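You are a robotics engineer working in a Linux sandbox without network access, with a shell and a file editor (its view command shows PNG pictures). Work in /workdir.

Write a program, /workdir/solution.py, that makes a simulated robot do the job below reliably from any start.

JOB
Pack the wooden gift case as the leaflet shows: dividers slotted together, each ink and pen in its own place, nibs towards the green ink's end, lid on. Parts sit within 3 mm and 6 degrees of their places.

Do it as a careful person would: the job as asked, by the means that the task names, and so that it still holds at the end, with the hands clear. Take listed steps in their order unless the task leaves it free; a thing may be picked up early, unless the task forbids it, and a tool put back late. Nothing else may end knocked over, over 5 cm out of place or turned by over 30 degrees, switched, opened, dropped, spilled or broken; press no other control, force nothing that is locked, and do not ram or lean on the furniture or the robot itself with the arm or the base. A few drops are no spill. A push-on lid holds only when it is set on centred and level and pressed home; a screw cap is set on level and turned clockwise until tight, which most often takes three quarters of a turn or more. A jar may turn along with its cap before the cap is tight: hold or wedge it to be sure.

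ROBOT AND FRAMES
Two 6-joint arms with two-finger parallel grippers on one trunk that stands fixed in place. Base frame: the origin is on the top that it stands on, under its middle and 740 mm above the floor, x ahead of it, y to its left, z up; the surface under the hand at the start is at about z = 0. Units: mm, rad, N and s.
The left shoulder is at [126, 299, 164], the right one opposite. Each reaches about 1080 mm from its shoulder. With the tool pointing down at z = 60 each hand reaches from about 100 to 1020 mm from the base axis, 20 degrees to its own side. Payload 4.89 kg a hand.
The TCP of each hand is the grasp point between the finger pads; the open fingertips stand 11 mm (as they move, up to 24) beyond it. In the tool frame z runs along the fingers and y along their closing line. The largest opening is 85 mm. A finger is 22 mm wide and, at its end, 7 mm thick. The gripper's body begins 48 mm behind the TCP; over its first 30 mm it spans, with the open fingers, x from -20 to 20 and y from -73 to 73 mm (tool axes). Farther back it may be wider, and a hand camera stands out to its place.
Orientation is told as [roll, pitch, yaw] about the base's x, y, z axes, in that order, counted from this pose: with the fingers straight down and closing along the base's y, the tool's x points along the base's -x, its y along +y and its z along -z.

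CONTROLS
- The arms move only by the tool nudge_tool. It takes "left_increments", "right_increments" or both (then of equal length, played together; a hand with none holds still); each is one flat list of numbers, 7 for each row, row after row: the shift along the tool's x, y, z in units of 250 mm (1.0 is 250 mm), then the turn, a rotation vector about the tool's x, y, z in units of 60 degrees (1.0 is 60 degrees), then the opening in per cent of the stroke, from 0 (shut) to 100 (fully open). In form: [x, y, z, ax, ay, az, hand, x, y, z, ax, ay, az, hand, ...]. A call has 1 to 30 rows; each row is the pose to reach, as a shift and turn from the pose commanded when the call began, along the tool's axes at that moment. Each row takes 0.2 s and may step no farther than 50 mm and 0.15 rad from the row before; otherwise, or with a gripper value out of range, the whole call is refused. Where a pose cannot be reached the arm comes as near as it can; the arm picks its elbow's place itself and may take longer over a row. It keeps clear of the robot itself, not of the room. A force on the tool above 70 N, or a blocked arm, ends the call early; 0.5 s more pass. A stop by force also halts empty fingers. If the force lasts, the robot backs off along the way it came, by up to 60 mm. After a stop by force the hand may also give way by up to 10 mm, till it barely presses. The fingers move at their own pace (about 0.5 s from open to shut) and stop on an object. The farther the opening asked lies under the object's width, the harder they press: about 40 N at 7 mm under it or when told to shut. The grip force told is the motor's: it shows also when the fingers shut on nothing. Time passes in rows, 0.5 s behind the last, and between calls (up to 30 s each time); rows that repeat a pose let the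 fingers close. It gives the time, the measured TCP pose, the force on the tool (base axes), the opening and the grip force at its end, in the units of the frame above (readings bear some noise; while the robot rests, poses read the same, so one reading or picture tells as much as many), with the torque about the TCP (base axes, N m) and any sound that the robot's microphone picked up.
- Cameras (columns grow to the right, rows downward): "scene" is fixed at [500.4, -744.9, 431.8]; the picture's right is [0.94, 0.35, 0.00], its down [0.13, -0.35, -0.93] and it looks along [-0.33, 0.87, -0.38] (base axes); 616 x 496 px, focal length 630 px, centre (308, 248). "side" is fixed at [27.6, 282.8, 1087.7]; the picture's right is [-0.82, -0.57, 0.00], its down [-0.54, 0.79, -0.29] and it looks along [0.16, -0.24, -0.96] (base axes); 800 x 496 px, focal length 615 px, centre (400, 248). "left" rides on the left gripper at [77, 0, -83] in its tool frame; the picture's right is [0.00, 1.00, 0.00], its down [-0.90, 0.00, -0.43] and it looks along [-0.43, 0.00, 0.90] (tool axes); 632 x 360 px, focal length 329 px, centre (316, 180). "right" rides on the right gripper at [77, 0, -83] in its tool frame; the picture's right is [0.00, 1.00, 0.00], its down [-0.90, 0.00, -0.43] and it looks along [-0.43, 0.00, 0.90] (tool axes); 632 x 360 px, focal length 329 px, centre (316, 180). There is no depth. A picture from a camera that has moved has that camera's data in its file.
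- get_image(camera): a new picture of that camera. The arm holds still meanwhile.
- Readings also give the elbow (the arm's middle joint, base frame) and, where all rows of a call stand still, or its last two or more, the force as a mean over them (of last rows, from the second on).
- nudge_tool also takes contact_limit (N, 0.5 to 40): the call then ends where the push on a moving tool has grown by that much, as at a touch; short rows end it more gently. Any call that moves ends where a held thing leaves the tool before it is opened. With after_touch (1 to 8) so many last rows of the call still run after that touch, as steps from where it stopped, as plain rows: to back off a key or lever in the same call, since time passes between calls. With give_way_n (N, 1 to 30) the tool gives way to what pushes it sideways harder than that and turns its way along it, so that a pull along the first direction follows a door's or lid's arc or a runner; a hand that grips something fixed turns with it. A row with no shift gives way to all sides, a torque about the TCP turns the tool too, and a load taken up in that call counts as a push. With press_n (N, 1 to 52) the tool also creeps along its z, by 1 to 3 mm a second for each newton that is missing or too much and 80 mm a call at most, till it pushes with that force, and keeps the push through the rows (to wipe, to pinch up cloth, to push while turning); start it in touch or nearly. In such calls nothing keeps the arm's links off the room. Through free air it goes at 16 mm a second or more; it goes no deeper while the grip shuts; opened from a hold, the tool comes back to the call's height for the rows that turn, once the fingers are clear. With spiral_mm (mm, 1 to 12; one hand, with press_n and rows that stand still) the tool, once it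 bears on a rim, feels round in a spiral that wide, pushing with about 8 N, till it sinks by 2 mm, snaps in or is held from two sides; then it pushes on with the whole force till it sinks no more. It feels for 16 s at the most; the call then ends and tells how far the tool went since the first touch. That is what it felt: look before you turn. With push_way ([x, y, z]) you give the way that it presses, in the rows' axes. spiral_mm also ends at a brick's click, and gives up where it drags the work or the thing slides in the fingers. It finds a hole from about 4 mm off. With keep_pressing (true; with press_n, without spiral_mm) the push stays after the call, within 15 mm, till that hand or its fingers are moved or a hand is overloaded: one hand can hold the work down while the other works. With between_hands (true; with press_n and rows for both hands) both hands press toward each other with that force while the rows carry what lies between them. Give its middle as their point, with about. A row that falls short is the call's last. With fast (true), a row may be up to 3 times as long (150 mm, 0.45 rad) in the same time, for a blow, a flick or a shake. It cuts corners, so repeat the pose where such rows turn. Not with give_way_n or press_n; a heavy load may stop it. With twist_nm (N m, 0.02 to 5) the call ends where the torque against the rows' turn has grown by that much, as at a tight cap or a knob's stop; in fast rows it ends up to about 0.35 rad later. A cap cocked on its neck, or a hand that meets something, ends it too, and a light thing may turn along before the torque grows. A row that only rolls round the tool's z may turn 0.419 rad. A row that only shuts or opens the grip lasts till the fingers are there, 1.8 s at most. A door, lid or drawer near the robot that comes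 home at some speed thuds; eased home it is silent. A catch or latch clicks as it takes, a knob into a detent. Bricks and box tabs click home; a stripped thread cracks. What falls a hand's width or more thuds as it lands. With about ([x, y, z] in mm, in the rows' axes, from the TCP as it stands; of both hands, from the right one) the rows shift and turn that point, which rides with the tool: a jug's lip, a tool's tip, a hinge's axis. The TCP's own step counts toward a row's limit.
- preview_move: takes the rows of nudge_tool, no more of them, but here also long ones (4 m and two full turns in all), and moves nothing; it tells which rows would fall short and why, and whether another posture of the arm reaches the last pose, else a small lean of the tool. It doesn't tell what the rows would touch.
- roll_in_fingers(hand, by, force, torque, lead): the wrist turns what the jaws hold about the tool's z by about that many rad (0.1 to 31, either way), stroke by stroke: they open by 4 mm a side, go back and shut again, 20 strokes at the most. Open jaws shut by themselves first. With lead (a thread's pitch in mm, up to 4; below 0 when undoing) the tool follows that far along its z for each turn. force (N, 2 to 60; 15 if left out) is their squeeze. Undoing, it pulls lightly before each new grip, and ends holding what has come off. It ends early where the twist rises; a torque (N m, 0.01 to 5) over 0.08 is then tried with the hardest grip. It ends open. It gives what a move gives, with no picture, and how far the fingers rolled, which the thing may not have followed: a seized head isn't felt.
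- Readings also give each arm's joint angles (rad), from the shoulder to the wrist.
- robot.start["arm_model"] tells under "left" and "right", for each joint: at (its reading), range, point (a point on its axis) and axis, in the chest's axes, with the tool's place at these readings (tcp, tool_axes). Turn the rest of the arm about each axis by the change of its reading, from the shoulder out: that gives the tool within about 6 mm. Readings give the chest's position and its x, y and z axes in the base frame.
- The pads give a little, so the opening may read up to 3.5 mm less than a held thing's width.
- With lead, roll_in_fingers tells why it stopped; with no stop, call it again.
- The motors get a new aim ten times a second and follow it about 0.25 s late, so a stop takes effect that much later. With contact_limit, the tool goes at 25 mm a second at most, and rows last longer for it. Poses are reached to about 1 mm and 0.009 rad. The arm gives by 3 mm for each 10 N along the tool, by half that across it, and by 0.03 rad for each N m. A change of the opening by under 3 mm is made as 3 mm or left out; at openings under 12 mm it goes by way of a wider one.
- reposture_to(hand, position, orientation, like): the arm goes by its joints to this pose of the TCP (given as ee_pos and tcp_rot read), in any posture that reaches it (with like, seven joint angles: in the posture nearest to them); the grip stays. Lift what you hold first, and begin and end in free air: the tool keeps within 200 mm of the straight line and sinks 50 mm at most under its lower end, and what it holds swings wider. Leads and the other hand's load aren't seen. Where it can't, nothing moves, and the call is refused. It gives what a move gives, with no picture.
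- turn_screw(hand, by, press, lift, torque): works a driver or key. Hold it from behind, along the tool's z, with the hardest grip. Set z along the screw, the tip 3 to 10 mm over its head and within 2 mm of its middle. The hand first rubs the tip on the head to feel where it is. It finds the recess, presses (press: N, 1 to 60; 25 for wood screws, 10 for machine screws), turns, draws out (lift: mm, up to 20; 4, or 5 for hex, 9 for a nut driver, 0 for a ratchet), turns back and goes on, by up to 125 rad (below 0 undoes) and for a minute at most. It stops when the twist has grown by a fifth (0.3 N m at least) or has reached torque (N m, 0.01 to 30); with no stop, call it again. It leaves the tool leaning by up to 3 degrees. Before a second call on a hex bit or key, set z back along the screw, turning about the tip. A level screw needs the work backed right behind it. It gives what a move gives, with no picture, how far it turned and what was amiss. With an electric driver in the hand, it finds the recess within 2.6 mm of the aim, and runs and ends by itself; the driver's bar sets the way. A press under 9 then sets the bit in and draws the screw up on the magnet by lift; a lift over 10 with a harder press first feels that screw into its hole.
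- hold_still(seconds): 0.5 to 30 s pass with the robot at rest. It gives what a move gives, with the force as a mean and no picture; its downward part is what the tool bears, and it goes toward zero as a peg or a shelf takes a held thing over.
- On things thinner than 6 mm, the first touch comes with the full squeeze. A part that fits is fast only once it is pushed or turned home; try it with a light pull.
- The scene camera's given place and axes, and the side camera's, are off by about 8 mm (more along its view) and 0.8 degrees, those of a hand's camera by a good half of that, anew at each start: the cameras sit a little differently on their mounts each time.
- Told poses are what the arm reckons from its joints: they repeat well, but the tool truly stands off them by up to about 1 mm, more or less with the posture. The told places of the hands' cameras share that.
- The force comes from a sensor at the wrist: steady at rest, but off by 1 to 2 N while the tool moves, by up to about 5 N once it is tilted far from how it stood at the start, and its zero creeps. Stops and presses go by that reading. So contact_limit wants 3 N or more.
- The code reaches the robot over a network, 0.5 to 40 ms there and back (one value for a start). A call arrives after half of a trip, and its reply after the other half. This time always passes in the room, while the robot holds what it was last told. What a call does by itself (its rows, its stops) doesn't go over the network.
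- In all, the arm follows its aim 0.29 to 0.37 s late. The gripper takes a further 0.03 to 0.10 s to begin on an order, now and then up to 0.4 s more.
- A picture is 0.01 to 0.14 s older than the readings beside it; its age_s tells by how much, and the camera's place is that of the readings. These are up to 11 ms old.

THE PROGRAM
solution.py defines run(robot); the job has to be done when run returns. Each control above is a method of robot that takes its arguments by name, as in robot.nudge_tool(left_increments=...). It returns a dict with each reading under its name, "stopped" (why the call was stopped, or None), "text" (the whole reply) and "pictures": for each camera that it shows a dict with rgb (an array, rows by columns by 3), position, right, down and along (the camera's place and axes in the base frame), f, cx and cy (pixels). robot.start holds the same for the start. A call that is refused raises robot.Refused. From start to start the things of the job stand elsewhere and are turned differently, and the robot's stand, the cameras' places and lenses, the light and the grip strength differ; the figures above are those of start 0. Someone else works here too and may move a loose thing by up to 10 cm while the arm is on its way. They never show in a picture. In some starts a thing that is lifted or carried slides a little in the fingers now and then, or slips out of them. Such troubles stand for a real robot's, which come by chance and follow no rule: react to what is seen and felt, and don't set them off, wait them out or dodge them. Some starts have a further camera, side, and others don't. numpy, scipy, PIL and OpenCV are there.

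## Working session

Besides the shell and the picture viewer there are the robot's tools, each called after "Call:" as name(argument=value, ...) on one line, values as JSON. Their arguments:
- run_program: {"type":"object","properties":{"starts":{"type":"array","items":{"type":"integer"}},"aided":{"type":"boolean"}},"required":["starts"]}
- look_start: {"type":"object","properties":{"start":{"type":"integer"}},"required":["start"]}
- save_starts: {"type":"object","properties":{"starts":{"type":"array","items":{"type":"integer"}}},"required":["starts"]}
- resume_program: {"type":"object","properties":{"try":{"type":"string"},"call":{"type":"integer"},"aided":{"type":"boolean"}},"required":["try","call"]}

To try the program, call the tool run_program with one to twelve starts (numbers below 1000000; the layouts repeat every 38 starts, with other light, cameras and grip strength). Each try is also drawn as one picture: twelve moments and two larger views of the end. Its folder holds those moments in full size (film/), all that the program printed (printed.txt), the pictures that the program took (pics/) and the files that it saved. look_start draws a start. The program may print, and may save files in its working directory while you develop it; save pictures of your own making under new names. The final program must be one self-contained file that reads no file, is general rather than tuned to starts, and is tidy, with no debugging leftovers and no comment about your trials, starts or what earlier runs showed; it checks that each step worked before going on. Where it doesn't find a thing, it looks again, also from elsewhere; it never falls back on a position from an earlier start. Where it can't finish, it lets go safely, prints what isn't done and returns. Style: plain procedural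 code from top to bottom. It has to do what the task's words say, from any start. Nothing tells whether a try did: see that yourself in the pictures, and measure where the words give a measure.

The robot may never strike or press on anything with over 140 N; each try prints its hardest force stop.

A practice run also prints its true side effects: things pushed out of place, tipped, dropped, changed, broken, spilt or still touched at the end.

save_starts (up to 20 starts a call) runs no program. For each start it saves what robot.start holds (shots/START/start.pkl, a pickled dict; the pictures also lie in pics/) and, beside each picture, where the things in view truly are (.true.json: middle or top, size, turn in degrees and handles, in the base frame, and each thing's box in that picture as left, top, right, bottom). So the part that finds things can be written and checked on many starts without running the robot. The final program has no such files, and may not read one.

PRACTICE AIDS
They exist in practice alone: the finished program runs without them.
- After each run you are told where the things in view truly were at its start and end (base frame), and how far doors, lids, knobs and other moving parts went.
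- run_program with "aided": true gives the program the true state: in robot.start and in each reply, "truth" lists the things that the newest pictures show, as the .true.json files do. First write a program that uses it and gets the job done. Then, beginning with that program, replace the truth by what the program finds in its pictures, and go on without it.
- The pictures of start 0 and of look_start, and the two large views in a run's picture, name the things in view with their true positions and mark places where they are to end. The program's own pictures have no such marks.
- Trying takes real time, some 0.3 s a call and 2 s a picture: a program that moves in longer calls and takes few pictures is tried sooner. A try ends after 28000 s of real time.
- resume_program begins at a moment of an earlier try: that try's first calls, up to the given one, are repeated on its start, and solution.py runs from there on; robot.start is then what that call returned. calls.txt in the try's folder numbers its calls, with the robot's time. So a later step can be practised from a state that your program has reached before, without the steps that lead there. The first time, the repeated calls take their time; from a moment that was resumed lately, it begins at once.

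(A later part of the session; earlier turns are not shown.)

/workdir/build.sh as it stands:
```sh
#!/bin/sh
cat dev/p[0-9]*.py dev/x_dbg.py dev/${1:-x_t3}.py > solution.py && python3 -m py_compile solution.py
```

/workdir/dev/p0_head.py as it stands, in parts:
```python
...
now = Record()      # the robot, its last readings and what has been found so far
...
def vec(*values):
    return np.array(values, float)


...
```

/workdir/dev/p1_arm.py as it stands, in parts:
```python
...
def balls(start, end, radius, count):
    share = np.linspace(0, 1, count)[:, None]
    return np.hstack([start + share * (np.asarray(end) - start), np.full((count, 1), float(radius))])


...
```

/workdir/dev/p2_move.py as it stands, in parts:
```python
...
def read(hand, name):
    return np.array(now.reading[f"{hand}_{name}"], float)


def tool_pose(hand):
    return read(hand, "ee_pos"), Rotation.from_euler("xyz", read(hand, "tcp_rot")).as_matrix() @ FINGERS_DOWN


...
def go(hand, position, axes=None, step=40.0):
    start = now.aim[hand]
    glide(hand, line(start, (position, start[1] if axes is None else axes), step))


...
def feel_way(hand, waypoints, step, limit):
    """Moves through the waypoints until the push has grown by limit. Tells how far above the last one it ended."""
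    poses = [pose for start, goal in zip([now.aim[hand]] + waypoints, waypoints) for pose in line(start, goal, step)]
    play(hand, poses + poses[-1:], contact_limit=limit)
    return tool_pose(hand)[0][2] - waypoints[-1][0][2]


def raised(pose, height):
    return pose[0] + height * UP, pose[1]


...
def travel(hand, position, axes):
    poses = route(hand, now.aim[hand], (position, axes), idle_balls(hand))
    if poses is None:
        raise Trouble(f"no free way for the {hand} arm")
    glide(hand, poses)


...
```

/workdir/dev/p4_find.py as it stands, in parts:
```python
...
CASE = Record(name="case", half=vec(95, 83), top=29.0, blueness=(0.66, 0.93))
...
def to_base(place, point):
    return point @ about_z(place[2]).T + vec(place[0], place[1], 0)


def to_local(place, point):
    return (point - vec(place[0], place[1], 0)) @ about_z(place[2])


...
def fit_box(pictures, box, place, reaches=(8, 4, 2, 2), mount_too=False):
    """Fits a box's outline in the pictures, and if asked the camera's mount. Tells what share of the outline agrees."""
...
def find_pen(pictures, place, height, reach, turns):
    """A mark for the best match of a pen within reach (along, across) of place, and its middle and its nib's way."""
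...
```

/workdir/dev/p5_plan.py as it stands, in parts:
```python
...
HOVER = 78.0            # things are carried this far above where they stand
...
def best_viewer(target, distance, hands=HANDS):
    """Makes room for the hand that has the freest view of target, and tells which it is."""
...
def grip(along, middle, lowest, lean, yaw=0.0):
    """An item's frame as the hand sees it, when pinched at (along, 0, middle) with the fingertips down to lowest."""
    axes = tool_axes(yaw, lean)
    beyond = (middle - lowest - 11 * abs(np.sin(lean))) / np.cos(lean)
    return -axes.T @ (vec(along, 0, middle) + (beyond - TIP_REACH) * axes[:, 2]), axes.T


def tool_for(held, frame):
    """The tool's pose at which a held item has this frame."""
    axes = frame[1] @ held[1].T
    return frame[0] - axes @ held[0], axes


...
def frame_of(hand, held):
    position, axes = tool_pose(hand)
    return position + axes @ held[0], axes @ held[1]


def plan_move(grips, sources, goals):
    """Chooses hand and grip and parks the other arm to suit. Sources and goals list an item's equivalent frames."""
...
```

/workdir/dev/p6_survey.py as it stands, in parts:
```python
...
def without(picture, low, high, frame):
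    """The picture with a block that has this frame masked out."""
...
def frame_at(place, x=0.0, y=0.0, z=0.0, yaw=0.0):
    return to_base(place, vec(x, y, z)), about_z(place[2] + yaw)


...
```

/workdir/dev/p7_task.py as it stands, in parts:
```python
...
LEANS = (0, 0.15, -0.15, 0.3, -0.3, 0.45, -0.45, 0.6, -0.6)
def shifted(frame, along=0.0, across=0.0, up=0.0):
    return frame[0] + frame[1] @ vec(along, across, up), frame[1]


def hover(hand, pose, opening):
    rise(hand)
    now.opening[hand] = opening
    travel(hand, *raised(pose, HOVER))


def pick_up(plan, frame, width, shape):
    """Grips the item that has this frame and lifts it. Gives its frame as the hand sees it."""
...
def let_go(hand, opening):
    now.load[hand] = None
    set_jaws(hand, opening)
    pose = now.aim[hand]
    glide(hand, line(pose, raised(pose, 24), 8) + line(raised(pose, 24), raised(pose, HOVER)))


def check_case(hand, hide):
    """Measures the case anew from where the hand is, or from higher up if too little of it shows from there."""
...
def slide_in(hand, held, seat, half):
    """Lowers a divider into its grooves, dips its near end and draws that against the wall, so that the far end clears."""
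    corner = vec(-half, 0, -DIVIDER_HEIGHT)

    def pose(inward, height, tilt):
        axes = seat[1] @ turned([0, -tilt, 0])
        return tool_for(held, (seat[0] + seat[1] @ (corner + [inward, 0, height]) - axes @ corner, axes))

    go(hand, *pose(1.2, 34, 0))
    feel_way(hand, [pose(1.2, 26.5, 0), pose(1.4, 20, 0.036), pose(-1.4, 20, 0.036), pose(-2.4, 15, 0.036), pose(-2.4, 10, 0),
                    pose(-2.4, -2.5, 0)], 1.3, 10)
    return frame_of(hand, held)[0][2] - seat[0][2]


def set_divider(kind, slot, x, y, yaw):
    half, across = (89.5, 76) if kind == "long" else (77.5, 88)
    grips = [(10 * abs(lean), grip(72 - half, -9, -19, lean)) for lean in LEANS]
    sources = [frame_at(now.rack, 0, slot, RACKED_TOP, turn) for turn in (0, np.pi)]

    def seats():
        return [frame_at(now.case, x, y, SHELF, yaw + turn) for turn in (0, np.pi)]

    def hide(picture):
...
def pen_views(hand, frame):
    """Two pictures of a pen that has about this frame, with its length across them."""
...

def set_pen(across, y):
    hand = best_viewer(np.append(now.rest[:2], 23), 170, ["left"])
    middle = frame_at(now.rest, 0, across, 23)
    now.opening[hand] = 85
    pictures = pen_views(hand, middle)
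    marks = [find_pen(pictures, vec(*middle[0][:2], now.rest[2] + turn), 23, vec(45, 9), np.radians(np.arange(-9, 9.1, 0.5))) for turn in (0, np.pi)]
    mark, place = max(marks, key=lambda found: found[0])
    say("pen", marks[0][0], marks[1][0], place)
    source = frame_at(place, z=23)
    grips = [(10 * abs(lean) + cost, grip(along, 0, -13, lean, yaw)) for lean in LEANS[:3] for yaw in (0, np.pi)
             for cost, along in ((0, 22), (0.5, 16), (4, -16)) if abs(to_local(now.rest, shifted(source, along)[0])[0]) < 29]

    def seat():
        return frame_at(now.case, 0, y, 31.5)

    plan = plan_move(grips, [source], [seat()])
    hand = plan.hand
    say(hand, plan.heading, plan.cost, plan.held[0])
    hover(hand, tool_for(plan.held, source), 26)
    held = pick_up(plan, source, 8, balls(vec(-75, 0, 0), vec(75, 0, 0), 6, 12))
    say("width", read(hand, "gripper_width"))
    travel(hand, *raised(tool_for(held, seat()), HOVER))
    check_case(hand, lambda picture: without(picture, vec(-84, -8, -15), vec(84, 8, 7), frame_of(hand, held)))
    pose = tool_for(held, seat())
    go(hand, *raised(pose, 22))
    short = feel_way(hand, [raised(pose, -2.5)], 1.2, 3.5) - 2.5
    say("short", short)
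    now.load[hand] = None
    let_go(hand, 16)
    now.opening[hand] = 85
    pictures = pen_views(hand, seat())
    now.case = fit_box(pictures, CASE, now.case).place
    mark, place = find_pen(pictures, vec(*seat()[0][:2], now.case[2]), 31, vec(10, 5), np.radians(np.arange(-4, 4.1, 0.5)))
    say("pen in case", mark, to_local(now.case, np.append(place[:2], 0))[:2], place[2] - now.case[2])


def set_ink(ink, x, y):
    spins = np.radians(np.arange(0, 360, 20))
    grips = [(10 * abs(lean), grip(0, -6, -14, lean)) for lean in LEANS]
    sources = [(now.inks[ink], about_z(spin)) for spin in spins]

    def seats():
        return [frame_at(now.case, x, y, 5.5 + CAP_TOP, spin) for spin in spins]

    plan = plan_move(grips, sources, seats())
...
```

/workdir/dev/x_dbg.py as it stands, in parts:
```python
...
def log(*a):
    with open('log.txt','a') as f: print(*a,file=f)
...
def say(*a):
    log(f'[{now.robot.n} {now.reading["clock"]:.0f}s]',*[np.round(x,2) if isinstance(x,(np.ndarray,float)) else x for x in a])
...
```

View /tmp/m.png

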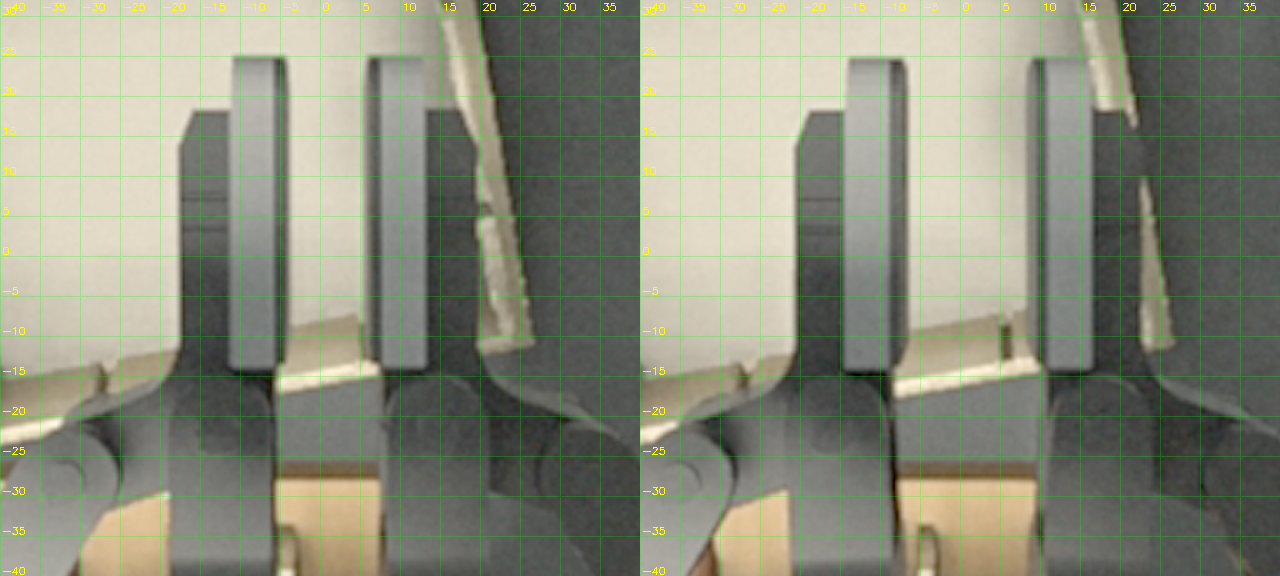

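```bash
cd /workdir && python3 - <<'E'
import re
s=open('dev/p7_task.py').read()
old=s[s.index("    go(hand, *pose(1.2, 34, 0))"):s.index("def set_divider")]
new='''    go(hand, *pose(1.2, 34, 0))
    if feel_way(hand, [pose(1.2, 26.5, 0), pose(1.4, 20, 0.036)], 1.3, 10) < 2:
        feel_way(hand, [pose(-2.4, 20, 0.036)], 0.8, 4)
        wall = (tool_pose(hand)[0] - pose(0, 20, 0.036)[0]) @ seat[1][:, 0] - 0.3
        say("wall", wall)
        feel_way(hand, [pose(wall, 15, 0.036), pose(wall, 10, 0), pose(wall, -2.5, 0)], 1.3, 12)
    return frame_of(hand, held)[0][2] - seat[0][2]


'''
s=s.replace(old,new)
old=s[s.index("def set_pen"):s.index("def set_ink")]
new='''def set_pen(across, y):
    hand = best_viewer(np.append(now.rest[:2], 23), 170, ["left"])
    middle = frame_at(now.rest, 0, across, 23)
    now.opening[hand] = 85
    pictures = pen_views(hand, middle)
    marks = [find_pen(pictures, vec(*middle[0][:2], now.rest[2] + turn), 23, vec(45, 9), np.radians(np.arange(-9, 9.1, 0.5))) for turn in (0, np.pi)]
    mark, place = max(marks, key=lambda found: found[0])
    say("pen", marks[0][0], marks[1][0], place)
    source = frame_at(place, z=23)
    grips = [(10 * abs(lean) + cost, grip(along, 0, -13, lean, yaw)) for lean in LEANS[:3] for yaw in (0, np.pi)
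             for cost, along in ((0, -17), (3, 15.5)) if abs(to_local(now.rest, shifted(source, along)[0])[0]) < 29]

    def seat():
        return frame_at(now.case, 0.7, y - 0.6 * np.sign(y), 30.5)

    plan = plan_move(grips, [source], [seat()])
    hand = plan.hand
    say(hand, plan.heading, plan.cost, plan.held[0])
    hover(hand, tool_for(plan.held, source), 24)
    held = pick_up(plan, source, 7, balls(vec(-75, 0, 0), vec(75, 0, 0), 6, 12))
    say("width", read(hand, "gripper_width"))
    travel(hand, *raised(tool_for(held, seat()), HOVER))
    check_case(hand, lambda picture: without(picture, vec(-84, -8, -15), vec(84, 8, 7), frame_of(hand, held)))
    pose = tool_for(held, seat())
    go(hand, *raised(pose, 22))
    short = feel_way(hand, [raised(pose, -2.5)], 1.2, 3.5) - 2.5
    say("short", short)
    let_go(hand, read(hand, "gripper_width") + 3.2)
    say("opened", read(hand, "gripper_width"))
    now.opening[hand] = 85
    pictures = pen_views(hand, seat())
    before = now.case
    now.case = fit_box(pictures, CASE, now.case, (14, 6, 3, 2)).place
    say("case moved", to_local(before, np.append(now.case[:2], 0))[:2])
    for y in (12.5, -12.5)[:1 + (y < 0)]:
        mark, place = find_pen(pictures, vec(*seat()[0][:2] * 0 + to_base(now.case, vec(0, y, 0))[:2], now.case[2]), 30.5, vec(10, 5), np.radians(np.arange(-4, 4.1, 0.5)))
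        say("pen in case", mark, to_local(now.case, np.append(place[:2], 0))[:2], place[2] - now.case[2],
            [to_local(now.case, np.array(k["centre"])).round(1).tolist() for k in now.robot.last if "gift pen" in k["name"]])


'''
s=s.replace(old,new)
open('dev/p7_task.py','w').write(s)
E
./build.sh
```

```text
(no output)
```

Call:
run_program(starts=[0,1,2,3,6,8,9,10,11,12,13,14], aided=true)

```text
start 0: the program ran to its end; ended at 749 s after 398 calls; force stops 0; side effects: none; picture: runs/015_start0/film.png
truly, at the start (base frame, mm): wooden gift case middle [213.0, 96.0, 18.0], turned 64.0 degrees; long divider middle [315.0, 350.0, 19.0], turned -90.0 degrees; long divider middle [355.0, 350.0, 19.0], turned -90.0 degrees; notched divider middle [195.0, 350.0, 19.0], turned -90.0 degrees; notched divider middle [235.0, 350.0, 19.0], turned -90.0 degrees; notched divider middle [275.0, 350.0, 19.0], turned -90.0 degrees; small red ink bottle middle [172.0, -264.0, 26.0], turned -130.0 degrees; small orange ink bottle middle [224.0, -184.0, 26.0], turned -168.0 degrees; small yellow ink bottle middle [471.0, 11.0, 26.0], turned -37.0 degrees; small green ink bottle middle [430.0, 138.0, 26.0], turned 153.0 degrees; small teal ink bottle middle [38.0, -251.0, 26.0], turned -113.0 degrees; small blue ink bottle middle [236.0, -116.0, 26.0], turned 141.0 degrees; small purple ink bottle middle [122.0, -171.0, 26.0], turned 9.0 degrees; small pink ink bottle middle [156.0, -73.0, 26.0], turned 100.0 degrees; blue gift pen middle [418.0, 411.0, 23.0], turned -172.0 degrees; red gift pen middle [460.0, 387.0, 23.0], turned -88.0 degrees
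truly, at the end (base frame, mm): wooden gift case middle [212.0, 102.0, 18.0], turned 65.0 degrees; long divider middle [183.0, 115.0, 20.0], turned 65.0 degrees; long divider middle [242.0, 89.0, 20.0], turned 65.0 degrees; notched divider middle [212.0, 102.0, 20.0], turned 155.0 degrees; notched divider middle [194.0, 63.0, 20.0], turned -25.0 degrees; notched divider middle [231.0, 143.0, 20.0], turned 155.0 degrees; small red ink bottle middle [136.0, 65.0, 31.0], turned 175.0 degrees; small orange ink bottle middle [155.0, 104.0, 31.0], turned -163.0 degrees; small yellow ink bottle middle [173.0, 145.0, 31.0], turned -32.0 degrees; small green ink bottle middle [190.0, 185.0, 31.0], turned 138.0 degrees; small teal ink bottle middle [233.0, 21.0, 31.0], turned -88.0 degrees; small blue ink bottle middle [252.0, 60.0, 31.0], turned 167.0 degrees; small purple ink bottle middle [270.0, 100.0, 31.0], turned 54.0 degrees; small pink ink bottle middle [289.0, 140.0, 31.0], turned 145.0 degrees; blue gift pen middle [198.0, 108.0, 30.0], turned 46.0 degrees; red gift pen middle [221.0, 97.0, 30.0], turned 43.0 degrees

start 1: the program ran to its end; ended at 654 s after 372 calls; force stops 0; side effects: none; picture: runs/015_start1/film.png
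truly, at the start (base frame, mm): wooden gift case middle [326.0, -122.0, 18.0], turned 3.0 degrees; long divider middle [365.0, 100.0, 19.0], turned -90.0 degrees; long divider middle [405.0, 100.0, 19.0], turned -90.0 degrees; notched divider middle [245.0, 100.0, 19.0], turned -90.0 degrees; notched divider middle [285.0, 100.0, 19.0], turned -90.0 degrees; notched divider middle [325.0, 100.0, 19.0], turned -90.0 degrees; small red ink bottle middle [173.0, -253.0, 26.0], turned 141.0 degrees; small orange ink bottle middle [321.0, -553.0, 26.0], turned 155.0 degrees; small yellow ink bottle middle [488.0, -148.0, 26.0], turned 112.0 degrees; small green ink bottle middle [179.0, -332.0, 26.0], turned 2.0 degrees; small teal ink bottle middle [517.0, -251.0, 26.0], turned -30.0 degrees; small blue ink bottle middle [134.0, -547.0, 26.0], turned -137.0 degrees; small purple ink bottle middle [282.0, -330.0, 26.0], turned 125.0 degrees; small pink ink bottle middle [176.0, -91.0, 26.0], turned -74.0 degrees; blue gift pen middle [468.0, 140.0, 23.0], turned -90.0 degrees; red gift pen middle [512.0, 140.0, 23.0], turned -90.0 degrees
truly, at the end (base frame, mm): wooden gift case middle [322.0, -115.0, 18.0], turned 2.0 degrees; long divider middle [321.0, -83.0, 20.0], turned 2.0 degrees; long divider middle [324.0, -147.0, 20.0], turned 2.0 degrees; notched divider middle [278.0, -117.0, 20.0], turned -87.0 degrees; notched divider middle [367.0, -113.0, 20.0], turned -88.0 degrees; notched divider middle [322.0, -115.0, 20.0], turned -88.0 degrees; small red ink bottle middle [254.0, -64.0, 31.0], turned 143.0 degrees; small orange ink bottle middle [299.0, -63.0, 31.0], turned -102.0 degrees; small yellow ink bottle middle [342.0, -60.0, 31.0], turned 134.0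 degrees; small green ink bottle middle [386.0, -59.0, 31.0], turned 165.0 degrees; small teal ink bottle middle [259.0, -171.0, 31.0], turned -8.0 degrees; small blue ink bottle middle [302.0, -169.0, 31.0], turned 85.0 degrees; small purple ink bottle middle [346.0, -168.0, 31.0], turned -173.0 degrees; small pink ink bottle middle [390.0, -166.0, 31.0], turned -92.0 degrees; blue gift pen middle [321.0, -100.0, 30.0], turned -5.0 degrees; red gift pen middle [322.0, -125.0, 30.0], turned 18.0 degrees

start 2: the program ran to its end; ended at 719 s after 390 calls; force stops 0; side effects: none; picture: runs/015_start2/film.png
truly, at the start (base frame, mm): wooden gift case middle [300.0, 142.0, 18.0], turned 92.0 degrees; long divider middle [315.0, 350.0, 19.0], turned -90.0 degrees; long divider middle [355.0, 350.0, 19.0], turned -90.0 degrees; notched divider middle [195.0, 350.0, 19.0], turned -90.0 degrees; notched divider middle [235.0, 350.0, 19.0], turned -90.0 degrees; notched divider middle [275.0, 350.0, 19.0], turned -90.0 degrees; small red ink bottle middle [172.0, -19.0, 26.0], turned 157.0 degrees; small orange ink bottle middle [144.0, -292.0, 26.0], turned -21.0 degrees; small yellow ink bottle middle [274.0, -386.0, 26.0], turned 59.0 degrees; small green ink bottle middle [421.0, -22.0, 26.0], turned -167.0 degrees; small teal ink bottle middle [165.0, -141.0, 26.0], turned -6.0 degrees; small blue ink bottle middle [53.0, 85.0, 26.0], turned 7.0 degrees; small purple ink bottle middle [323.0, -22.0, 26.0], turned -46.0 degrees; small pink ink bottle middle [152.0, 111.0, 26.0], turned 13.0 degrees; blue gift pen middle [418.0, 390.0, 23.0], turned -90.0 degrees; red gift pen middle [462.0, 390.0, 23.0], turned -90.0 degrees
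truly, at the end (base frame, mm): wooden gift case middle [286.0, 143.0, 18.0], turned 91.0 degrees; long divider middle [254.0, 143.0, 20.0], turned 90.0 degrees; long divider middle [318.0, 144.0, 20.0], turned 90.0 degrees; notched divider middle [286.0, 143.0, 20.0], turned -179.0 degrees; notched divider middle [286.0, 99.0, 20.0], turned -179.0 degrees; notched divider middle [286.0, 187.0, 20.0], turned -179.0 degrees; small red ink bottle middle [233.0, 77.0, 31.0], turned 168.0 degrees; small orange ink bottle middle [232.0, 121.0, 31.0], turned 50.0 degrees; small yellow ink bottle middle [231.0, 165.0, 31.0], turned -70.0 degrees; small green ink bottle middle [232.0, 207.0, 31.0], turned -137.0 degrees; small teal ink bottle middle [340.0, 79.0, 31.0], turned 4.0 degrees; small blue ink bottle middle [340.0, 122.0, 31.0], turned 77.0 degrees; small purple ink bottle middle [339.0, 166.0, 31.0], turned -35.0 degrees; small pink ink bottle middle [340.0, 210.0, 31.0], turned 43.0 degrees; blue gift pen middle [272.0, 147.0, 31.0], turned 95.0 degrees; red gift pen middle [296.0, 142.0, 30.0], turned 115.0 degrees

start 3: the program crashed; ended at 32 s after 22 calls; force stops 0; side effects: none; picture: runs/015_start3/film.png
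truly, at the start (base frame, mm): wooden gift case middle [391.0, 102.0, 18.0], turned -13.0 degrees; long divider middle [365.0, 350.0, 19.0], turned -90.0 degrees; long divider middle [405.0, 350.0, 19.0], turned -90.0 degrees; notched divider middle [245.0, 350.0, 19.0], turned -90.0 degrees; notched divider middle [285.0, 350.0, 19.0], turned -90.0 degrees; notched divider middle [325.0, 350.0, 19.0], turned -90.0 degrees; small red ink bottle middle [283.0, -177.0, 26.0], turned -30.0 degrees; small orange ink bottle middle [195.0, -211.0, 26.0], turned 69.0 degrees; small yellow ink bottle middle [302.0, -340.0, 26.0], turned 146.0 degrees; small green ink bottle middle [102.0, -7.0, 26.0], turned -113.0 degrees; small teal ink bottle middle [275.0, -247.0, 26.0], turned 37.0 degrees; small blue ink bottle middle [403.0, -70.0, 26.0], turned -129.0 degrees; small purple ink bottle middle [123.0, 91.0, 26.0], turned 20.0 degrees; small pink ink bottle middle [204.0, 131.0, 26.0], turned 57.0 degrees; blue gift pen middle [467.0, 361.0, 23.0], turned -95.0 degrees; red gift pen middle [512.0, 390.0, 23.0], turned -90.0 degrees
truly, at the end (base frame, mm): wooden gift case middle [391.0, 102.0, 18.0], turned -13.0 degrees; long divider middle [365.0, 350.0, 19.0], turned -90.0 degrees; long divider middle [405.0, 350.0, 19.0], turned -90.0 degrees; notched divider middle [245.0, 350.0, 19.0], turned -90.0 degrees; notched divider middle [285.0, 350.0, 19.0], turned -90.0 degrees; notched divider middle [325.0, 350.0, 19.0], turned -90.0 degrees; small red ink bottle middle [283.0, -177.0, 26.0], turned -30.0 degrees; small orange ink bottle middle [195.0, -211.0, 26.0], turned 69.0 degrees; small yellow ink bottle middle [302.0, -340.0, 26.0], turned 146.0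 degrees; small green ink bottle middle [102.0, -7.0, 26.0], turned -113.0 degrees; small teal ink bottle middle [275.0, -247.0, 26.0], turned 37.0 degrees; small blue ink bottle middle [403.0, -70.0, 26.0], turned -129.0 degrees; small purple ink bottle middle [123.0, 91.0, 26.0], turned 20.0 degrees; small pink ink bottle middle [204.0, 131.0, 26.0], turned 57.0 degrees; blue gift pen middle [467.0, 361.0, 23.0], turned -95.0 degrees; red gift pen middle [512.0, 390.0, 23.0], turned -90.0 degrees
Traceback (most recent call last):
  File "solution.py", line 1236, in run
    survey(); say('case',now.case,'rack',now.rack,'rest',now.rest,'lid',now.lid,now.slots,{k:v[:2].round(1).tolist() for k,v in now.inks.items()})
    ~~~~~~^^
  File "solution.py", line 942, in survey
    calibrate(hand)
    ~~~~~~~~~^^^^^^
  File "solution.py", line 861, in calibrate
    raise Trouble(f"the {hand} camera cannot see the case from enough sides")
<run_path>.Trouble: the left camera cannot see the case from enough sides

start 6: the program crashed; ended at 54 s after 34 calls; force stops 0; side effects: none; picture: runs/015_start6/film.png
truly, at the start (base frame, mm): wooden gift case middle [126.0, 176.0, 18.0], turned -74.0 degrees; long divider middle [365.0, 400.0, 19.0], turned -90.0 degrees; long divider middle [405.0, 400.0, 19.0], turned -90.0 degrees; notched divider middle [245.0, 400.0, 19.0], turned -90.0 degrees; notched divider middle [285.0, 400.0, 19.0], turned -90.0 degrees; notched divider middle [325.0, 400.0, 19.0], turned -90.0 degrees; small red ink bottle middle [279.0, 195.0, 26.0], turned 137.0 degrees; small orange ink bottle middle [108.0, -250.0, 26.0], turned 17.0 degrees; small yellow ink bottle middle [412.0, 199.0, 26.0], turned 130.0 degrees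; small green ink bottle middle [285.0, 56.0, 26.0], turned 140.0 degrees; small teal ink bottle middle [174.0, -166.0, 26.0], turned 102.0 degrees; small blue ink bottle middle [209.0, -10.0, 26.0], turned 9.0 degrees; small purple ink bottle middle [296.0, -132.0, 26.0], turned -86.0 degrees; small pink ink bottle middle [316.0, -11.0, 26.0], turned 155.0 degrees; blue gift pen middle [468.0, 440.0, 23.0], turned -90.0 degrees; red gift pen middle [512.0, 439.0, 23.0], turned -77.0 degrees
truly, at the end (base frame, mm): wooden gift case middle [126.0, 176.0, 18.0], turned -74.0 degrees; long divider middle [365.0, 400.0, 19.0], turned -90.0 degrees; long divider middle [405.0, 400.0, 19.0], turned -90.0 degrees; notched divider middle [245.0, 400.0, 19.0], turned -90.0 degrees; notched divider middle [285.0, 400.0, 19.0], turned -90.0 degrees; notched divider middle [325.0, 400.0, 19.0], turned -90.0 degrees; small red ink bottle middle [279.0, 195.0, 26.0], turned 137.0 degrees; small orange ink bottle middle [108.0, -250.0, 26.0], turned 17.0 degrees; small yellow ink bottle middle [412.0, 199.0, 26.0], turned 130.0 degrees; small green ink bottle middle [285.0, 56.0, 26.0], turned 140.0 degrees; small teal ink bottle middle [174.0, -166.0, 26.0], turned 102.0 degrees; small blue ink bottle middle [209.0, -10.0, 26.0], turned 9.0 degrees; small purple ink bottle middle [296.0, -132.0, 26.0], turned -86.0 degrees; small pink ink bottle middle [316.0, -11.0, 26.0], turned 155.0 degrees; blue gift pen middle [468.0, 440.0, 23.0], turned -90.0 degrees; red gift pen middle [512.0, 439.0, 23.0], turned -77.0 degrees
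Traceback (most recent call last):
  File "solution.py", line 1236, in run
    survey(); say('case',now.case,'rack',now.rack,'rest',now.rest,'lid',now.lid,now.slots,{k:v[:2].round(1).tolist() for k,v in now.inks.items()})
    ~~~~~~^^
  File "solution.py", line 942, in survey
    calibrate(hand)
    ~~~~~~~~~^^^^^^
  File "solution.py", line 857, in calibrate
    picture = look_at(hand, target, distance, slant, heading + turn + vec(0, 0.3, -0.3), aside)
  File "solution.py", line 736, in look_at
    travel(hand, *pose)
    ~~~~~~^^^^^^^^^^^^^
  File "solution.py", line 286, in travel
    glide(hand, poses)
    ~~~~~^^^^^^^^^^^^^
  File "solution.py", line 216, in glide
    raise Trouble(f"the {hand} arm was stopped on its way ({stopped})")
<run_path>.Trouble: the left arm was stopped on its way (out of reach)

start 8: the program ran to its end; ended at 717 s after 372 calls; force stops 0; side effects: none; picture: runs/015_start8/film.png
truly, at the start (base frame, mm): wooden gift case middle [227.0, 42.0, 18.0], turned 115.0 degrees; long divider middle [365.0, 300.0, 19.0], turned -90.0 degrees; long divider middle [405.0, 300.0, 19.0], turned -90.0 degrees; notched divider middle [245.0, 300.0, 19.0], turned -90.0 degrees; notched divider middle [285.0, 300.0, 19.0], turned -90.0 degrees; notched divider middle [325.0, 300.0, 19.0], turned -90.0 degrees; small red ink bottle middle [452.0, 19.0, 26.0], turned -2.0 degrees; small orange ink bottle middle [31.0, -224.0, 26.0], turned 23.0 degrees; small yellow ink bottle middle [391.0, 107.0, 26.0], turned 117.0 degrees; small green ink bottle middle [111.0, -309.0, 26.0], turned -148.0 degrees; small teal ink bottle middle [217.0, -241.0, 26.0], turned -116.0 degrees; small blue ink bottle middle [280.0,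 -407.0, 26.0], turned -175.0 degrees; small purple ink bottle middle [123.0, -141.0, 26.0], turned -21.0 degrees; small pink ink bottle middle [396.0, -51.0, 26.0], turned -152.0 degrees; blue gift pen middle [467.0, 364.0, 23.0], turned 87.0 degrees; red gift pen middle [512.0, 340.0, 23.0], turned -90.0 degrees
truly, at the end (base frame, mm): wooden gift case middle [224.0, 40.0, 18.0], turned 115.0 degrees; long divider middle [195.0, 27.0, 20.0], turned 115.0 degrees; long divider middle [253.0, 54.0, 20.0], turned 115.0 degrees; notched divider middle [243.0, 1.0, 20.0], turned 25.0 degrees; notched divider middle [206.0, 81.0, 20.0], turned 25.0 degrees; notched divider middle [224.0, 40.0, 20.0], turned -155.0 degrees; small red ink bottle middle [204.0, -42.0, 31.0], turned -27.0 degrees; small orange ink bottle middle [102.0, -259.0, 26.0], turned 23.0 degrees; small yellow ink bottle middle [166.0, 37.0, 31.0], turned 113.0 degrees; small green ink bottle middle [147.0, 77.0, 31.0], turned -172.0 degrees; small teal ink bottle middle [302.0, 3.0, 31.0], turned 19.0 degrees; small blue ink bottle middle [283.0, 43.0, 31.0], turned -120.0 degrees; small purple ink bottle middle [265.0, 83.0, 31.0], turned -4.0 degrees; small pink ink bottle middle [245.0, 123.0, 31.0], turned -137.0 degrees; blue gift pen middle [215.0, 35.0, 30.0], turned 111.0 degrees; red gift pen middle [235.0, 45.0, 30.0], turned 105.0 degrees

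start 9: the program ran to its end; ended at 359 s after 204 calls; force stops 0; side effects: none; picture: runs/015_start9/film.png
truly, at the start (base frame, mm): wooden gift case middle [422.0, 52.0, 18.0], turned -173.0 degrees; long divider middle [365.0, 300.0, 19.0], turned -90.0 degrees; long divider middle [405.0, 300.0, 19.0], turned -90.0 degrees; notched divider middle [245.0, 300.0, 19.0], turned -90.0 degrees; notched divider middle [285.0, 300.0, 19.0], turned -90.0 degrees; notched divider middle [325.0, 300.0, 19.0], turned -90.0 degrees; small red ink bottle middle [279.0, -258.0, 26.0], turned -90.0 degrees; small orange ink bottle middle [416.0, -185.0, 26.0], turned 61.0 degrees; small yellow ink bottle middle [159.0, 52.0, 26.0], turned -165.0 degrees; small green ink bottle middle [227.0, 59.0, 26.0], turned 44.0 degrees; small teal ink bottle middle [394.0, -104.0, 26.0], turned 172.0 degrees; small blue ink bottle middle [194.0, -326.0, 26.0], turned 103.0 degrees; small purple ink bottle middle [172.0, -157.0, 26.0], turned -59.0 degrees; small pink ink bottle middle [469.0, -82.0, 26.0], turned 92.0 degrees; blue gift pen middle [468.0, 340.0, 23.0], turned -90.0 degrees; red gift pen middle [511.0, 357.0, 23.0], turned -136.0 degrees
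truly, at the end (base frame, mm): wooden gift case middle [417.0, 56.0, 18.0], turned -173.0 degrees; long divider middle [413.0, 87.0, 20.0], turned -173.0 degrees; long divider middle [421.0, 24.0, 20.0], turned -173.0 degrees; notched divider middle [213.0, 300.0, 8.0], turned -90.0 degrees; notched divider middle [461.0, 62.0, 20.0], turned 97.0 degrees; notched divider middle [417.0, 56.0, 20.0], turned 98.0 degrees; small red ink bottle middle [279.0, -258.0, 26.0], turned -90.0 degrees; small orange ink bottle middle [416.0, -185.0, 26.0], turned 61.0 degrees; small yellow ink bottle middle [159.0, 52.0, 26.0], turned -165.0 degrees; small green ink bottle middle [227.0, 59.0, 26.0], turned 44.0 degrees; small teal ink bottle middle [394.0, -104.0, 26.0], turned 172.0 degrees; small blue ink bottle middle [194.0, -326.0, 26.0], turned 103.0 degrees; small purple ink bottle middle [172.0, -157.0, 26.0], turned -59.0 degrees; small pink ink bottle middle [469.0, -82.0, 26.0], turned 92.0 degrees; blue gift pen middle [468.0, 340.0, 23.0], turned -90.0 degrees; red gift pen middle [511.0, 357.0, 23.0], turned -136.0 degrees

start 10: the program ran to its end; ended at 854 s after 469 calls; force stops 0; side effects: none; picture: runs/015_start10/film.png
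truly, at the start (base frame, mm): wooden gift case middle [271.0, -24.0, 18.0], turned 173.0 degrees; long divider middle [365.0, 200.0, 19.0], turned -90.0 degrees; long divider middle [405.0, 200.0, 19.0], turned -90.0 degrees; notched divider middle [245.0, 200.0, 19.0], turned -90.0 degrees; notched divider middle [285.0, 200.0, 19.0], turned -90.0 degrees; notched divider middle [325.0, 200.0, 19.0], turned -90.0 degrees; small red ink bottle middle [275.0, -181.0, 26.0], turned -7.0 degrees; small orange ink bottle middle [78.0, -204.0, 26.0], turned 145.0 degrees; small yellow ink bottle middle [132.0, -280.0, 26.0], turned -148.0 degrees; small green ink bottle middle [469.0, -172.0, 26.0], turned -115.0 degrees; small teal ink bottle middle [232.0, -465.0, 26.0], turned -60.0 degrees; small blue ink bottle middle [232.0, -399.0, 26.0], turned -98.0 degrees; small purple ink bottle middle [335.0, -228.0, 26.0], turned -8.0 degrees; small pink ink bottle middle [200.0, -334.0, 26.0], turned -13.0 degrees; blue gift pen middle [466.0, 256.0, 23.0], turned -93.0 degrees; red gift pen middle [514.0, 266.0, 23.0], turned 84.0 degrees
truly, at the end (base frame, mm): wooden gift case middle [263.0, -9.0, 18.0], turned 172.0 degrees; long divider middle [258.0, -41.0, 20.0], turned -8.0 degrees; long divider middle [268.0, 22.0, 20.0], turned -8.0 degrees; notched divider middle [307.0, -16.0, 20.0], turned -98.0 degrees; notched divider middle [219.0, -4.0, 20.0], turned -98.0 degrees; notched divider middle [263.0, -10.0, 20.0], turned -98.0 degrees; small red ink bottle middle [320.0, -72.0, 31.0], turned 44.0 degrees; small orange ink bottle middle [276.0, -66.0, 31.0], turned 176.0 degrees; small yellow ink bottle middle [233.0, -60.0, 31.0], turned -97.0 degrees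; small green ink bottle middle [190.0, -54.0, 31.0], turned -143.0 degrees; small teal ink bottle middle [336.0, 34.0, 31.0], turned -28.0 degrees; small blue ink bottle middle [293.0, 41.0, 31.0], turned -90.0 degrees; small purple ink bottle middle [249.0, 47.0, 31.0], turned 23.0 degrees; small pink ink bottle middle [200.0, -336.0, 26.0], turned -14.0 degrees; blue gift pen middle [262.0, -26.0, 30.0], turned 172.0 degrees; red gift pen middle [266.0, 1.0, 30.0], turned 176.0 degrees

start 11: the program crashed; ended at 41 s after 26 calls; force stops 0; side effects: none; picture: runs/015_start11/film.png
truly, at the start (base frame, mm): wooden gift case middle [329.0, -15.0, 18.0], turned -165.0 degrees; long divider middle [365.0, 200.0, 19.0], turned -90.0 degrees; long divider middle [405.0, 200.0, 19.0], turned -90.0 degrees; notched divider middle [245.0, 200.0, 19.0], turned -90.0 degrees; notched divider middle [285.0, 200.0, 19.0], turned -90.0 degrees; notched divider middle [325.0, 200.0, 19.0], turned -90.0 degrees; small red ink bottle middle [188.0, -175.0, 26.0], turned 16.0 degrees; small orange ink bottle middle [280.0, -177.0, 26.0], turned -110.0 degrees; small yellow ink bottle middle [482.0, -100.0, 26.0], turned 99.0 degrees; small green ink bottle middle [347.0, -214.0, 26.0], turned 91.0 degrees; small teal ink bottle middle [440.0, -287.0, 26.0], turned 59.0 degrees; small blue ink bottle middle [306.0, -463.0, 26.0], turned 98.0 degrees; small purple ink bottle middle [122.0, 2.0, 26.0], turned 83.0 degrees; small pink ink bottle middle [131.0, -288.0, 26.0], turned 160.0 degrees; blue gift pen middle [466.0, 255.0, 23.0], turned -92.0 degrees; red gift pen middle [512.0, 240.0, 23.0], turned -90.0 degrees
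truly, at the end (base frame, mm): wooden gift case middle [329.0, -15.0, 18.0], turned -165.0 degrees; long divider middle [365.0, 200.0, 19.0], turned -90.0 degrees; long divider middle [405.0, 200.0, 19.0], turned -90.0 degrees; notched divider middle [245.0, 200.0, 19.0], turned -90.0 degrees; notched divider middle [285.0, 200.0, 19.0], turned -90.0 degrees; notched divider middle [325.0, 200.0, 19.0], turned -90.0 degrees; small red ink bottle middle [188.0, -175.0, 26.0], turned 16.0 degrees; small orange ink bottle middle [280.0, -177.0, 26.0], turned -110.0 degrees; small yellow ink bottle middle [482.0, -100.0, 26.0], turned 99.0 degrees; small green ink bottle middle [347.0, -214.0, 26.0], turned 91.0 degrees; small teal ink bottle middle [440.0, -287.0, 26.0], turned 59.0 degrees; small blue ink bottle middle [306.0, -463.0, 26.0], turned 98.0 degrees; small purple ink bottle middle [122.0, 2.0, 26.0], turned 83.0 degrees; small pink ink bottle middle [131.0, -288.0, 26.0], turned 160.0 degrees; blue gift pen middle [466.0, 255.0, 23.0], turned -92.0 degrees; red gift pen middle [512.0, 240.0, 23.0], turned -90.0 degrees
Traceback (most recent call last):
  File "solution.py", line 1236, in run
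    survey(); say('case',now.case,'rack',now.rack,'rest',now.rest,'lid',now.lid,now.slots,{k:v[:2].round(1).tolist() for k,v in now.inks.items()})
    ~~~~~~^^
  File "solution.py", line 942, in survey
    calibrate(hand)
    ~~~~~~~~~^^^^^^
  File "solution.py", line 857, in calibrate
    picture = look_at(hand, target, distance, slant, heading + turn + vec(0, 0.3, -0.3), aside)
  File "solution.py", line 736, in look_at
    travel(hand, *pose)
    ~~~~~~^^^^^^^^^^^^^
  File "solution.py", line 286, in travel
    glide(hand, poses)
    ~~~~~^^^^^^^^^^^^^
  File "solution.py", line 216, in glide
    raise Trouble(f"the {hand} arm was stopped on its way ({stopped})")
<run_path>.Trouble: the left arm was stopped on its way (out of reach)

start 12: the program ran to its end; ended at 712 s after 391 calls; force stops 0; side effects: none; picture: runs/015_start12/film.png
truly, at the start (base frame, mm): wooden gift case middle [333.0, 127.0, 18.0], turned -79.0 degrees; long divider middle [365.0, 400.0, 19.0], turned -90.0 degrees; long divider middle [405.0, 400.0, 19.0], turned -90.0 degrees; notched divider middle [245.0, 400.0, 19.0], turned -90.0 degrees; notched divider middle [285.0, 400.0, 19.0], turned -90.0 degrees; notched divider middle [325.0, 400.0, 19.0], turned -90.0 degrees; small red ink bottle middle [449.0, -91.0, 26.0], turned -19.0 degrees; small orange ink bottle middle [158.0, -197.0, 26.0], turned 159.0 degrees; small yellow ink bottle middle [196.0, -52.0, 26.0], turned -160.0 degrees; small green ink bottle middle [122.0, 134.0, 26.0], turned -8.0 degrees; small teal ink bottle middle [183.0, 46.0, 26.0], turned -60.0 degrees; small blue ink bottle middle [336.0, -123.0, 26.0], turned -21.0 degrees; small purple ink bottle middle [413.0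, -19.0, 26.0], turned -79.0 degrees; small pink ink bottle middle [470.0, 128.0, 26.0], turned -91.0 degrees; blue gift pen middle [468.0, 440.0, 23.0], turned -90.0 degrees; red gift pen middle [512.0, 440.0, 23.0], turned -90.0 degrees
truly, at the end (base frame, mm): wooden gift case middle [323.0, 128.0, 18.0], turned -80.0 degrees; long divider middle [354.0, 133.0, 20.0], turned 100.0 degrees; long divider middle [291.0, 122.0, 20.0], turned 100.0 degrees; notched divider middle [330.0, 84.0, 20.0], turned -169.0 degrees; notched divider middle [315.0, 171.0, 20.0], turned 10.0 degrees; notched divider middle [323.0, 127.0, 20.0], turned -170.0 degrees; small red ink bottle middle [280.0, 53.0, 31.0], turned -19.0 degrees; small orange ink bottle middle [273.0, 96.0, 31.0], turned 179.0 degrees; small yellow ink bottle middle [264.0, 139.0, 31.0], turned -140.0 degrees; small green ink bottle middle [257.0, 183.0, 31.0], turned 33.0 degrees; small teal ink bottle middle [387.0, 73.0, 31.0], turned -39.0 degrees; small blue ink bottle middle [380.0, 115.0, 31.0], turned 20.0 degrees; small purple ink bottle middle [371.0, 159.0, 31.0], turned -58.0 degrees; small pink ink bottle middle [363.0, 202.0, 31.0], turned -91.0 degrees; blue gift pen middle [308.0, 124.0, 30.0], turned 77.0 degrees; red gift pen middle [333.0, 129.0, 30.0], turned 81.0 degrees

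start 13: the program ran to its end; ended at 710 s after 389 calls; force stops 0; side effects: none; picture: runs/015_start13/film.png
truly, at the start (base frame, mm): wooden gift case middle [324.0, 19.0, 18.0], turned 89.0 degrees; long divider middle [365.0, 300.0, 19.0], turned -90.0 degrees; long divider middle [405.0, 300.0, 19.0], turned -90.0 degrees; notched divider middle [245.0, 300.0, 19.0], turned -90.0 degrees; notched divider middle [285.0, 300.0, 19.0], turned -90.0 degrees; notched divider middle [325.0, 300.0, 19.0], turned -90.0 degrees; small red ink bottle middle [161.0, -205.0, 26.0], turned -11.0 degrees; small orange ink bottle middle [245.0, -181.0, 26.0], turned -114.0 degrees; small yellow ink bottle middle [309.0, -355.0, 26.0], turned 60.0 degrees; small green ink bottle middle [198.0, -291.0, 26.0], turned 8.0 degrees; small teal ink bottle middle [581.0, -219.0, 26.0], turned 60.0 degrees; small blue ink bottle middle [113.0, -265.0, 26.0], turned 175.0 degrees; small purple ink bottle middle [482.0, -103.0, 26.0], turned 90.0 degrees; small pink ink bottle middle [433.0, -164.0, 26.0], turned -160.0 degrees; blue gift pen middle [468.0, 340.0, 23.0], turned -90.0 degrees; red gift pen middle [511.0, 337.0, 23.0], turned -87.0 degrees
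truly, at the end (base frame, mm): wooden gift case middle [317.0, 19.0, 18.0], turned 89.0 degrees; long divider middle [285.0, 20.0, 20.0], turned 89.0 degrees; long divider middle [349.0, 18.0, 20.0], turned 89.0 degrees; notched divider middle [315.0, -25.0, 20.0], turned 179.0 degrees; notched divider middle [316.0, 19.0, 20.0], turned -1.0 degrees; notched divider middle [318.0, 63.0, 20.0], turned 179.0 degrees; small red ink bottle middle [260.0, -45.0, 31.0], turned -2.0 degrees; small orange ink bottle middle [262.0, -1.0, 31.0], turned -106.0 degrees; small yellow ink bottle middle [262.0, 42.0, 31.0], turned 128.0 degrees; small green ink bottle middle [264.0, 86.0, 31.0], turned -153.0 degrees; small teal ink bottle middle [369.0, -48.0, 31.0], turned 29.0 degrees; small blue ink bottle middle [370.0, -5.0, 31.0], turned -36.0 degrees; small purple ink bottle middle [371.0, 39.0, 31.0], turned 119.0 degrees; small pink ink bottle middle [372.0, 83.0, 31.0], turned -132.0 degrees; blue gift pen middle [302.0, 18.0, 30.0], turned 59.0 degrees; red gift pen middle [327.0, 18.0, 30.0], turned 129.0 degrees

start 14: the program ran to its end; ended at 701 s after 390 calls; force stops 0; side effects: none; picture: runs/015_start14/film.png
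truly, at the start (base frame, mm): wooden gift case middle [351.0, 171.0, 18.0], turned -69.0 degrees; long divider middle [365.0, 400.0, 19.0], turned -90.0 degrees; long divider middle [405.0, 400.0, 19.0], turned -90.0 degrees; notched divider middle [245.0, 400.0, 19.0], turned -90.0 degrees; notched divider middle [285.0, 400.0, 19.0], turned -90.0 degrees; notched divider middle [325.0, 400.0, 19.0], turned -90.0 degrees; small red ink bottle middle [305.0, -122.0, 26.0], turned -47.0 degrees; small orange ink bottle middle [385.0, -33.0, 26.0], turned 4.0 degrees; small yellow ink bottle middle [179.0, -9.0, 26.0], turned -77.0 degrees; small green ink bottle middle [256.0, -42.0, 26.0], turned -93.0 degrees; small teal ink bottle middle [298.0, -264.0, 26.0], turned 128.0 degrees; small blue ink bottle middle [80.0, -145.0, 26.0], turned 119.0 degrees; small purple ink bottle middle [281.0, -338.0, 26.0], turned 61.0 degrees; small pink ink bottle middle [194.0, 218.0, 26.0], turned -37.0 degrees; blue gift pen middle [468.0, 440.0, 23.0], turned -90.0 degrees; red gift pen middle [512.0, 440.0, 23.0], turned -90.0 degrees
truly, at the end (base frame, mm): wooden gift case middle [346.0, 170.0, 18.0], turned -69.0 degrees; long divider middle [316.0, 159.0, 20.0], turned 110.0 degrees; long divider middle [376.0, 182.0, 20.0], turned 110.0 degrees; notched divider middle [361.0, 129.0, 20.0], turned -159.0 degrees; notched divider middle [346.0, 170.0, 20.0], turned 20.0 degrees; notched divider middle [330.0, 211.0, 20.0], turned -160.0 degrees; small red ink bottle middle [319.0, 90.0, 31.0], turned -17.0 degrees; small orange ink bottle middle [304.0, 132.0, 31.0], turned 15.0 degrees; small yellow ink bottle middle [288.0, 172.0, 31.0], turned -47.0 degrees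; small green ink bottle middle [272.0, 214.0, 31.0], turned -42.0 degrees; small teal ink bottle middle [419.0, 127.0, 31.0], turned 178.0 degrees; small blue ink bottle middle [403.0, 169.0, 31.0], turned 109.0 degrees; small purple ink bottle middle [388.0, 209.0, 31.0], turned 92.0 degrees; small pink ink bottle middle [374.0, 251.0, 31.0], turned 14.0 degrees; blue gift pen middle [332.0, 164.0, 30.0], turned 83.0 degrees; red gift pen middle [356.0, 173.0, 30.0], turned 84.0 degrees
```

```bash
cd /workdir && cat > tools/sumr.sh <<'E'
#!/bin/sh
# usage: sumr.sh RUN [pattern]
for d in $(ls -d runs/$1_start* | sort -V); do echo "== $d"; grep -hE "${2:-TROUBLE|DROP|SLID|REACH|^  #}" $d/log.txt 2>/dev/null | cut -c1-${3:-170}; done
E
chmod +x tools/sumr.sh; tools/sumr.sh 015; tools/sumr.sh 015 "width [0-9]|opened|case moved|pen in" 120 | sed 's/^\[[0-9]* [0-9]*s\] //' | head -50
```

```text
== runs/015_start0
== runs/015_start1
== runs/015_start2
  SLID #203 blue gift pen [-4.5 -0.4  0.7] tilt 90 z 120 w 5.3
== runs/015_start3
== runs/015_start6
REACH 34 clock: 53.8 left_ee_pos: [133.3, 228.6, 186.7] left_tcp_rot: [-0.004, 0.328, 0.143] left_force: [-0.3, -1.4, 0.2] left_moment: [0.17, -0.08, -0.06] left_gripper_
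== runs/015_start8
[244 487s] TROUBLE it is not where it was seen before
[248 491s] TROUBLE it is not where it was seen before
[251 494s] TROUBLE it is not where it was seen before
== runs/015_start9
  SLID #125 notched divider [-1.5  1.5  0.4] tilt 0 z 88 w 4.0
  SLID #162 notched divider [-1.5  1.3  0.2] tilt 6 z 117 w 4.0
  SLID #200 notched divider [26.2 30.6 85.2] tilt 117 z 118 w 0.0
  #200 l p[242.8 290.  118.5] F[0.2 0.2 0.1] M[0.03 0.05 0.  ] w0.0 g30.6 stopped in row 9 (left hand): the held thing left the tool; the commanded pose is now the  
[200 354s] TROUBLE it slipped out of the fingers
[204 359s] DROP (<function set_divider at 0x7f3aba43a160>, 'notched', 80, -44, 0, 1.5707963267948966) [242.8 290.  118.5] [('notched divider', [213.0, 300.0, 8.0], 117, -
== runs/015_start10
  SLID #79 long divider [-0.8 -0.2  2. ] tilt 1 z 62 w 4.1
  SLID #84 long divider [ 0.3  0.2 -3. ] tilt 0 z 67 w 4.1
  SLID #126 notched divider [-0.2  0.3  9. ] tilt 1 z 116 w 4.1
  SLID #191 notched divider [ 0.  -0.6 -2.5] tilt 5 z 53 w 4.1
[192 342s] TROUBLE the divider does not go in
  SLID #235 notched divider [ 1.   0.6 -1.9] tilt 5 z 114 w 4.1
  SLID #445 small pink ink bottle [16.8  2.  57.2] tilt 0 z 124 w 0.0
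  #445 r p[ 204.8 -332.7  124.2] F[ 0.1 -0.5 -0.8] M[ 0.04  0.01 -0.04] w0.0 g26.9 stopped in row 8 (right hand): the held thing left the tool; the commanded pose is now 
[445 801s] TROUBLE it slipped out of the fingers
[449 812s] DROP (<function set_ink at 0x7fdaf3fa6340>, 'pink', 66, -54) [ 204.8 -332.7  124.2] [('small pink ink bottle', [200.0, -336.0, 26.0], 0, -14.0)]
== runs/015_start11
REACH 26 clock: 41.5 left_ee_pos: [279.8, 33.4, 181.4] left_tcp_rot: [-0.002, 0.347, -2.526] left_force: [-0.6, -0.5, 0.6] left_moment: [0.05, -0.08, -0.01] left_gripper_
== runs/015_start12
== runs/015_start13
[279 517s] TROUBLE it is not where it was seen before
[283 522s] TROUBLE it is not where it was seen before
== runs/015_start14
== runs/015_start0
width 7.6
opened 11.2
case moved [0.13 2.78]
pen in case 0.111482926 [-0.8  9.3] 0.0 [[-1.3, 9.9, 30.0], [362.2, -107.8, 23.0]]
width 5.2
opened 8.0
case moved [-0.16 -3.32]
pen in case 0.106803715 [-0.32 15.71] -0.03 [[-1.0, 15.3, 30.0], [-0.5, -9.8, 30.0]]
pen in case 0.111056834 [ -0.74 -10.08] -0.03 [[-1.0, 15.3, 30.0], [-0.5, -9.8, 30.0]]
== runs/015_start1
width 5.2
opened 7.9
case moved [0.23 3.07]
pen in case 0.14488643 [-0.35  9.69] 0.02 [[-1.2, 10.5, 30.0], [198.5, 245.3, 23.0]]
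width 5.2
opened 7.9
case moved [-0.05 -3.32]
pen in case 0.13778506 [-0.7  15.33] -0.03 [[-0.7, 15.5, 30.0], [-0.7, -9.5, 30.0]]
pen in case 0.13063194 [ -0.34 -10.09] -0.03 [[-0.7, 15.5, 30.0], [-0.7, -9.5, 30.0]]
== runs/015_start2
width 5.3
opened 8.1
case moved [-0.48  3.91]
pen in case 0.11009802 [5.65 9.8 ] 0.02 [[4.4, 9.0, 31.0], [245.4, -180.4, 23.0]]
width 5.3
opened 8.1
case moved [-0.04 -2.59]
pen in case 0.0950056 [ 5.28 13.83] -0.05 [[4.5, 13.2, 31.0], [-0.7, -10.7, 30.0]]
pen in case 0.114225835 [ -0.74 -10.08] -0.03 [[4.5, 13.2, 31.0], [-0.7, -10.7, 30.0]]
== runs/015_start3
== runs/015_start6
== runs/015_start8
width 8.4
opened 11.5
case moved [0.66 3.05]
pen in case 0.118148744 [-0.84 10.11] -0.02 [[-0.4, 10.4, 30.0], [148.7, -388.3, 23.0]]
width 5.3
opened 8.1
case moved [ 0.04 -0.54]
pen in case 0.081148885 [-0.4 10.9] 0.0 [[-0.3, 10.5, 30.0], [0.7, -10.9, 30.0]]
pen in case 0.11373197 [-1.00e-02 -1.17e+01] 0.01 [[-0.3, 10.5, 30.0], [0.7, -10.9, 30.0]]
== runs/015_start9
== runs/015_start10
width 8.4
opened 11.6
case moved [-0.08  3.62]
pen in case 0.11515394 [-1.2  9.7] 0.0 [[-2.1, 8.8, 30.0], [-210.0, -310.8, 23.0]]
width 8.1
opened 11.6
```

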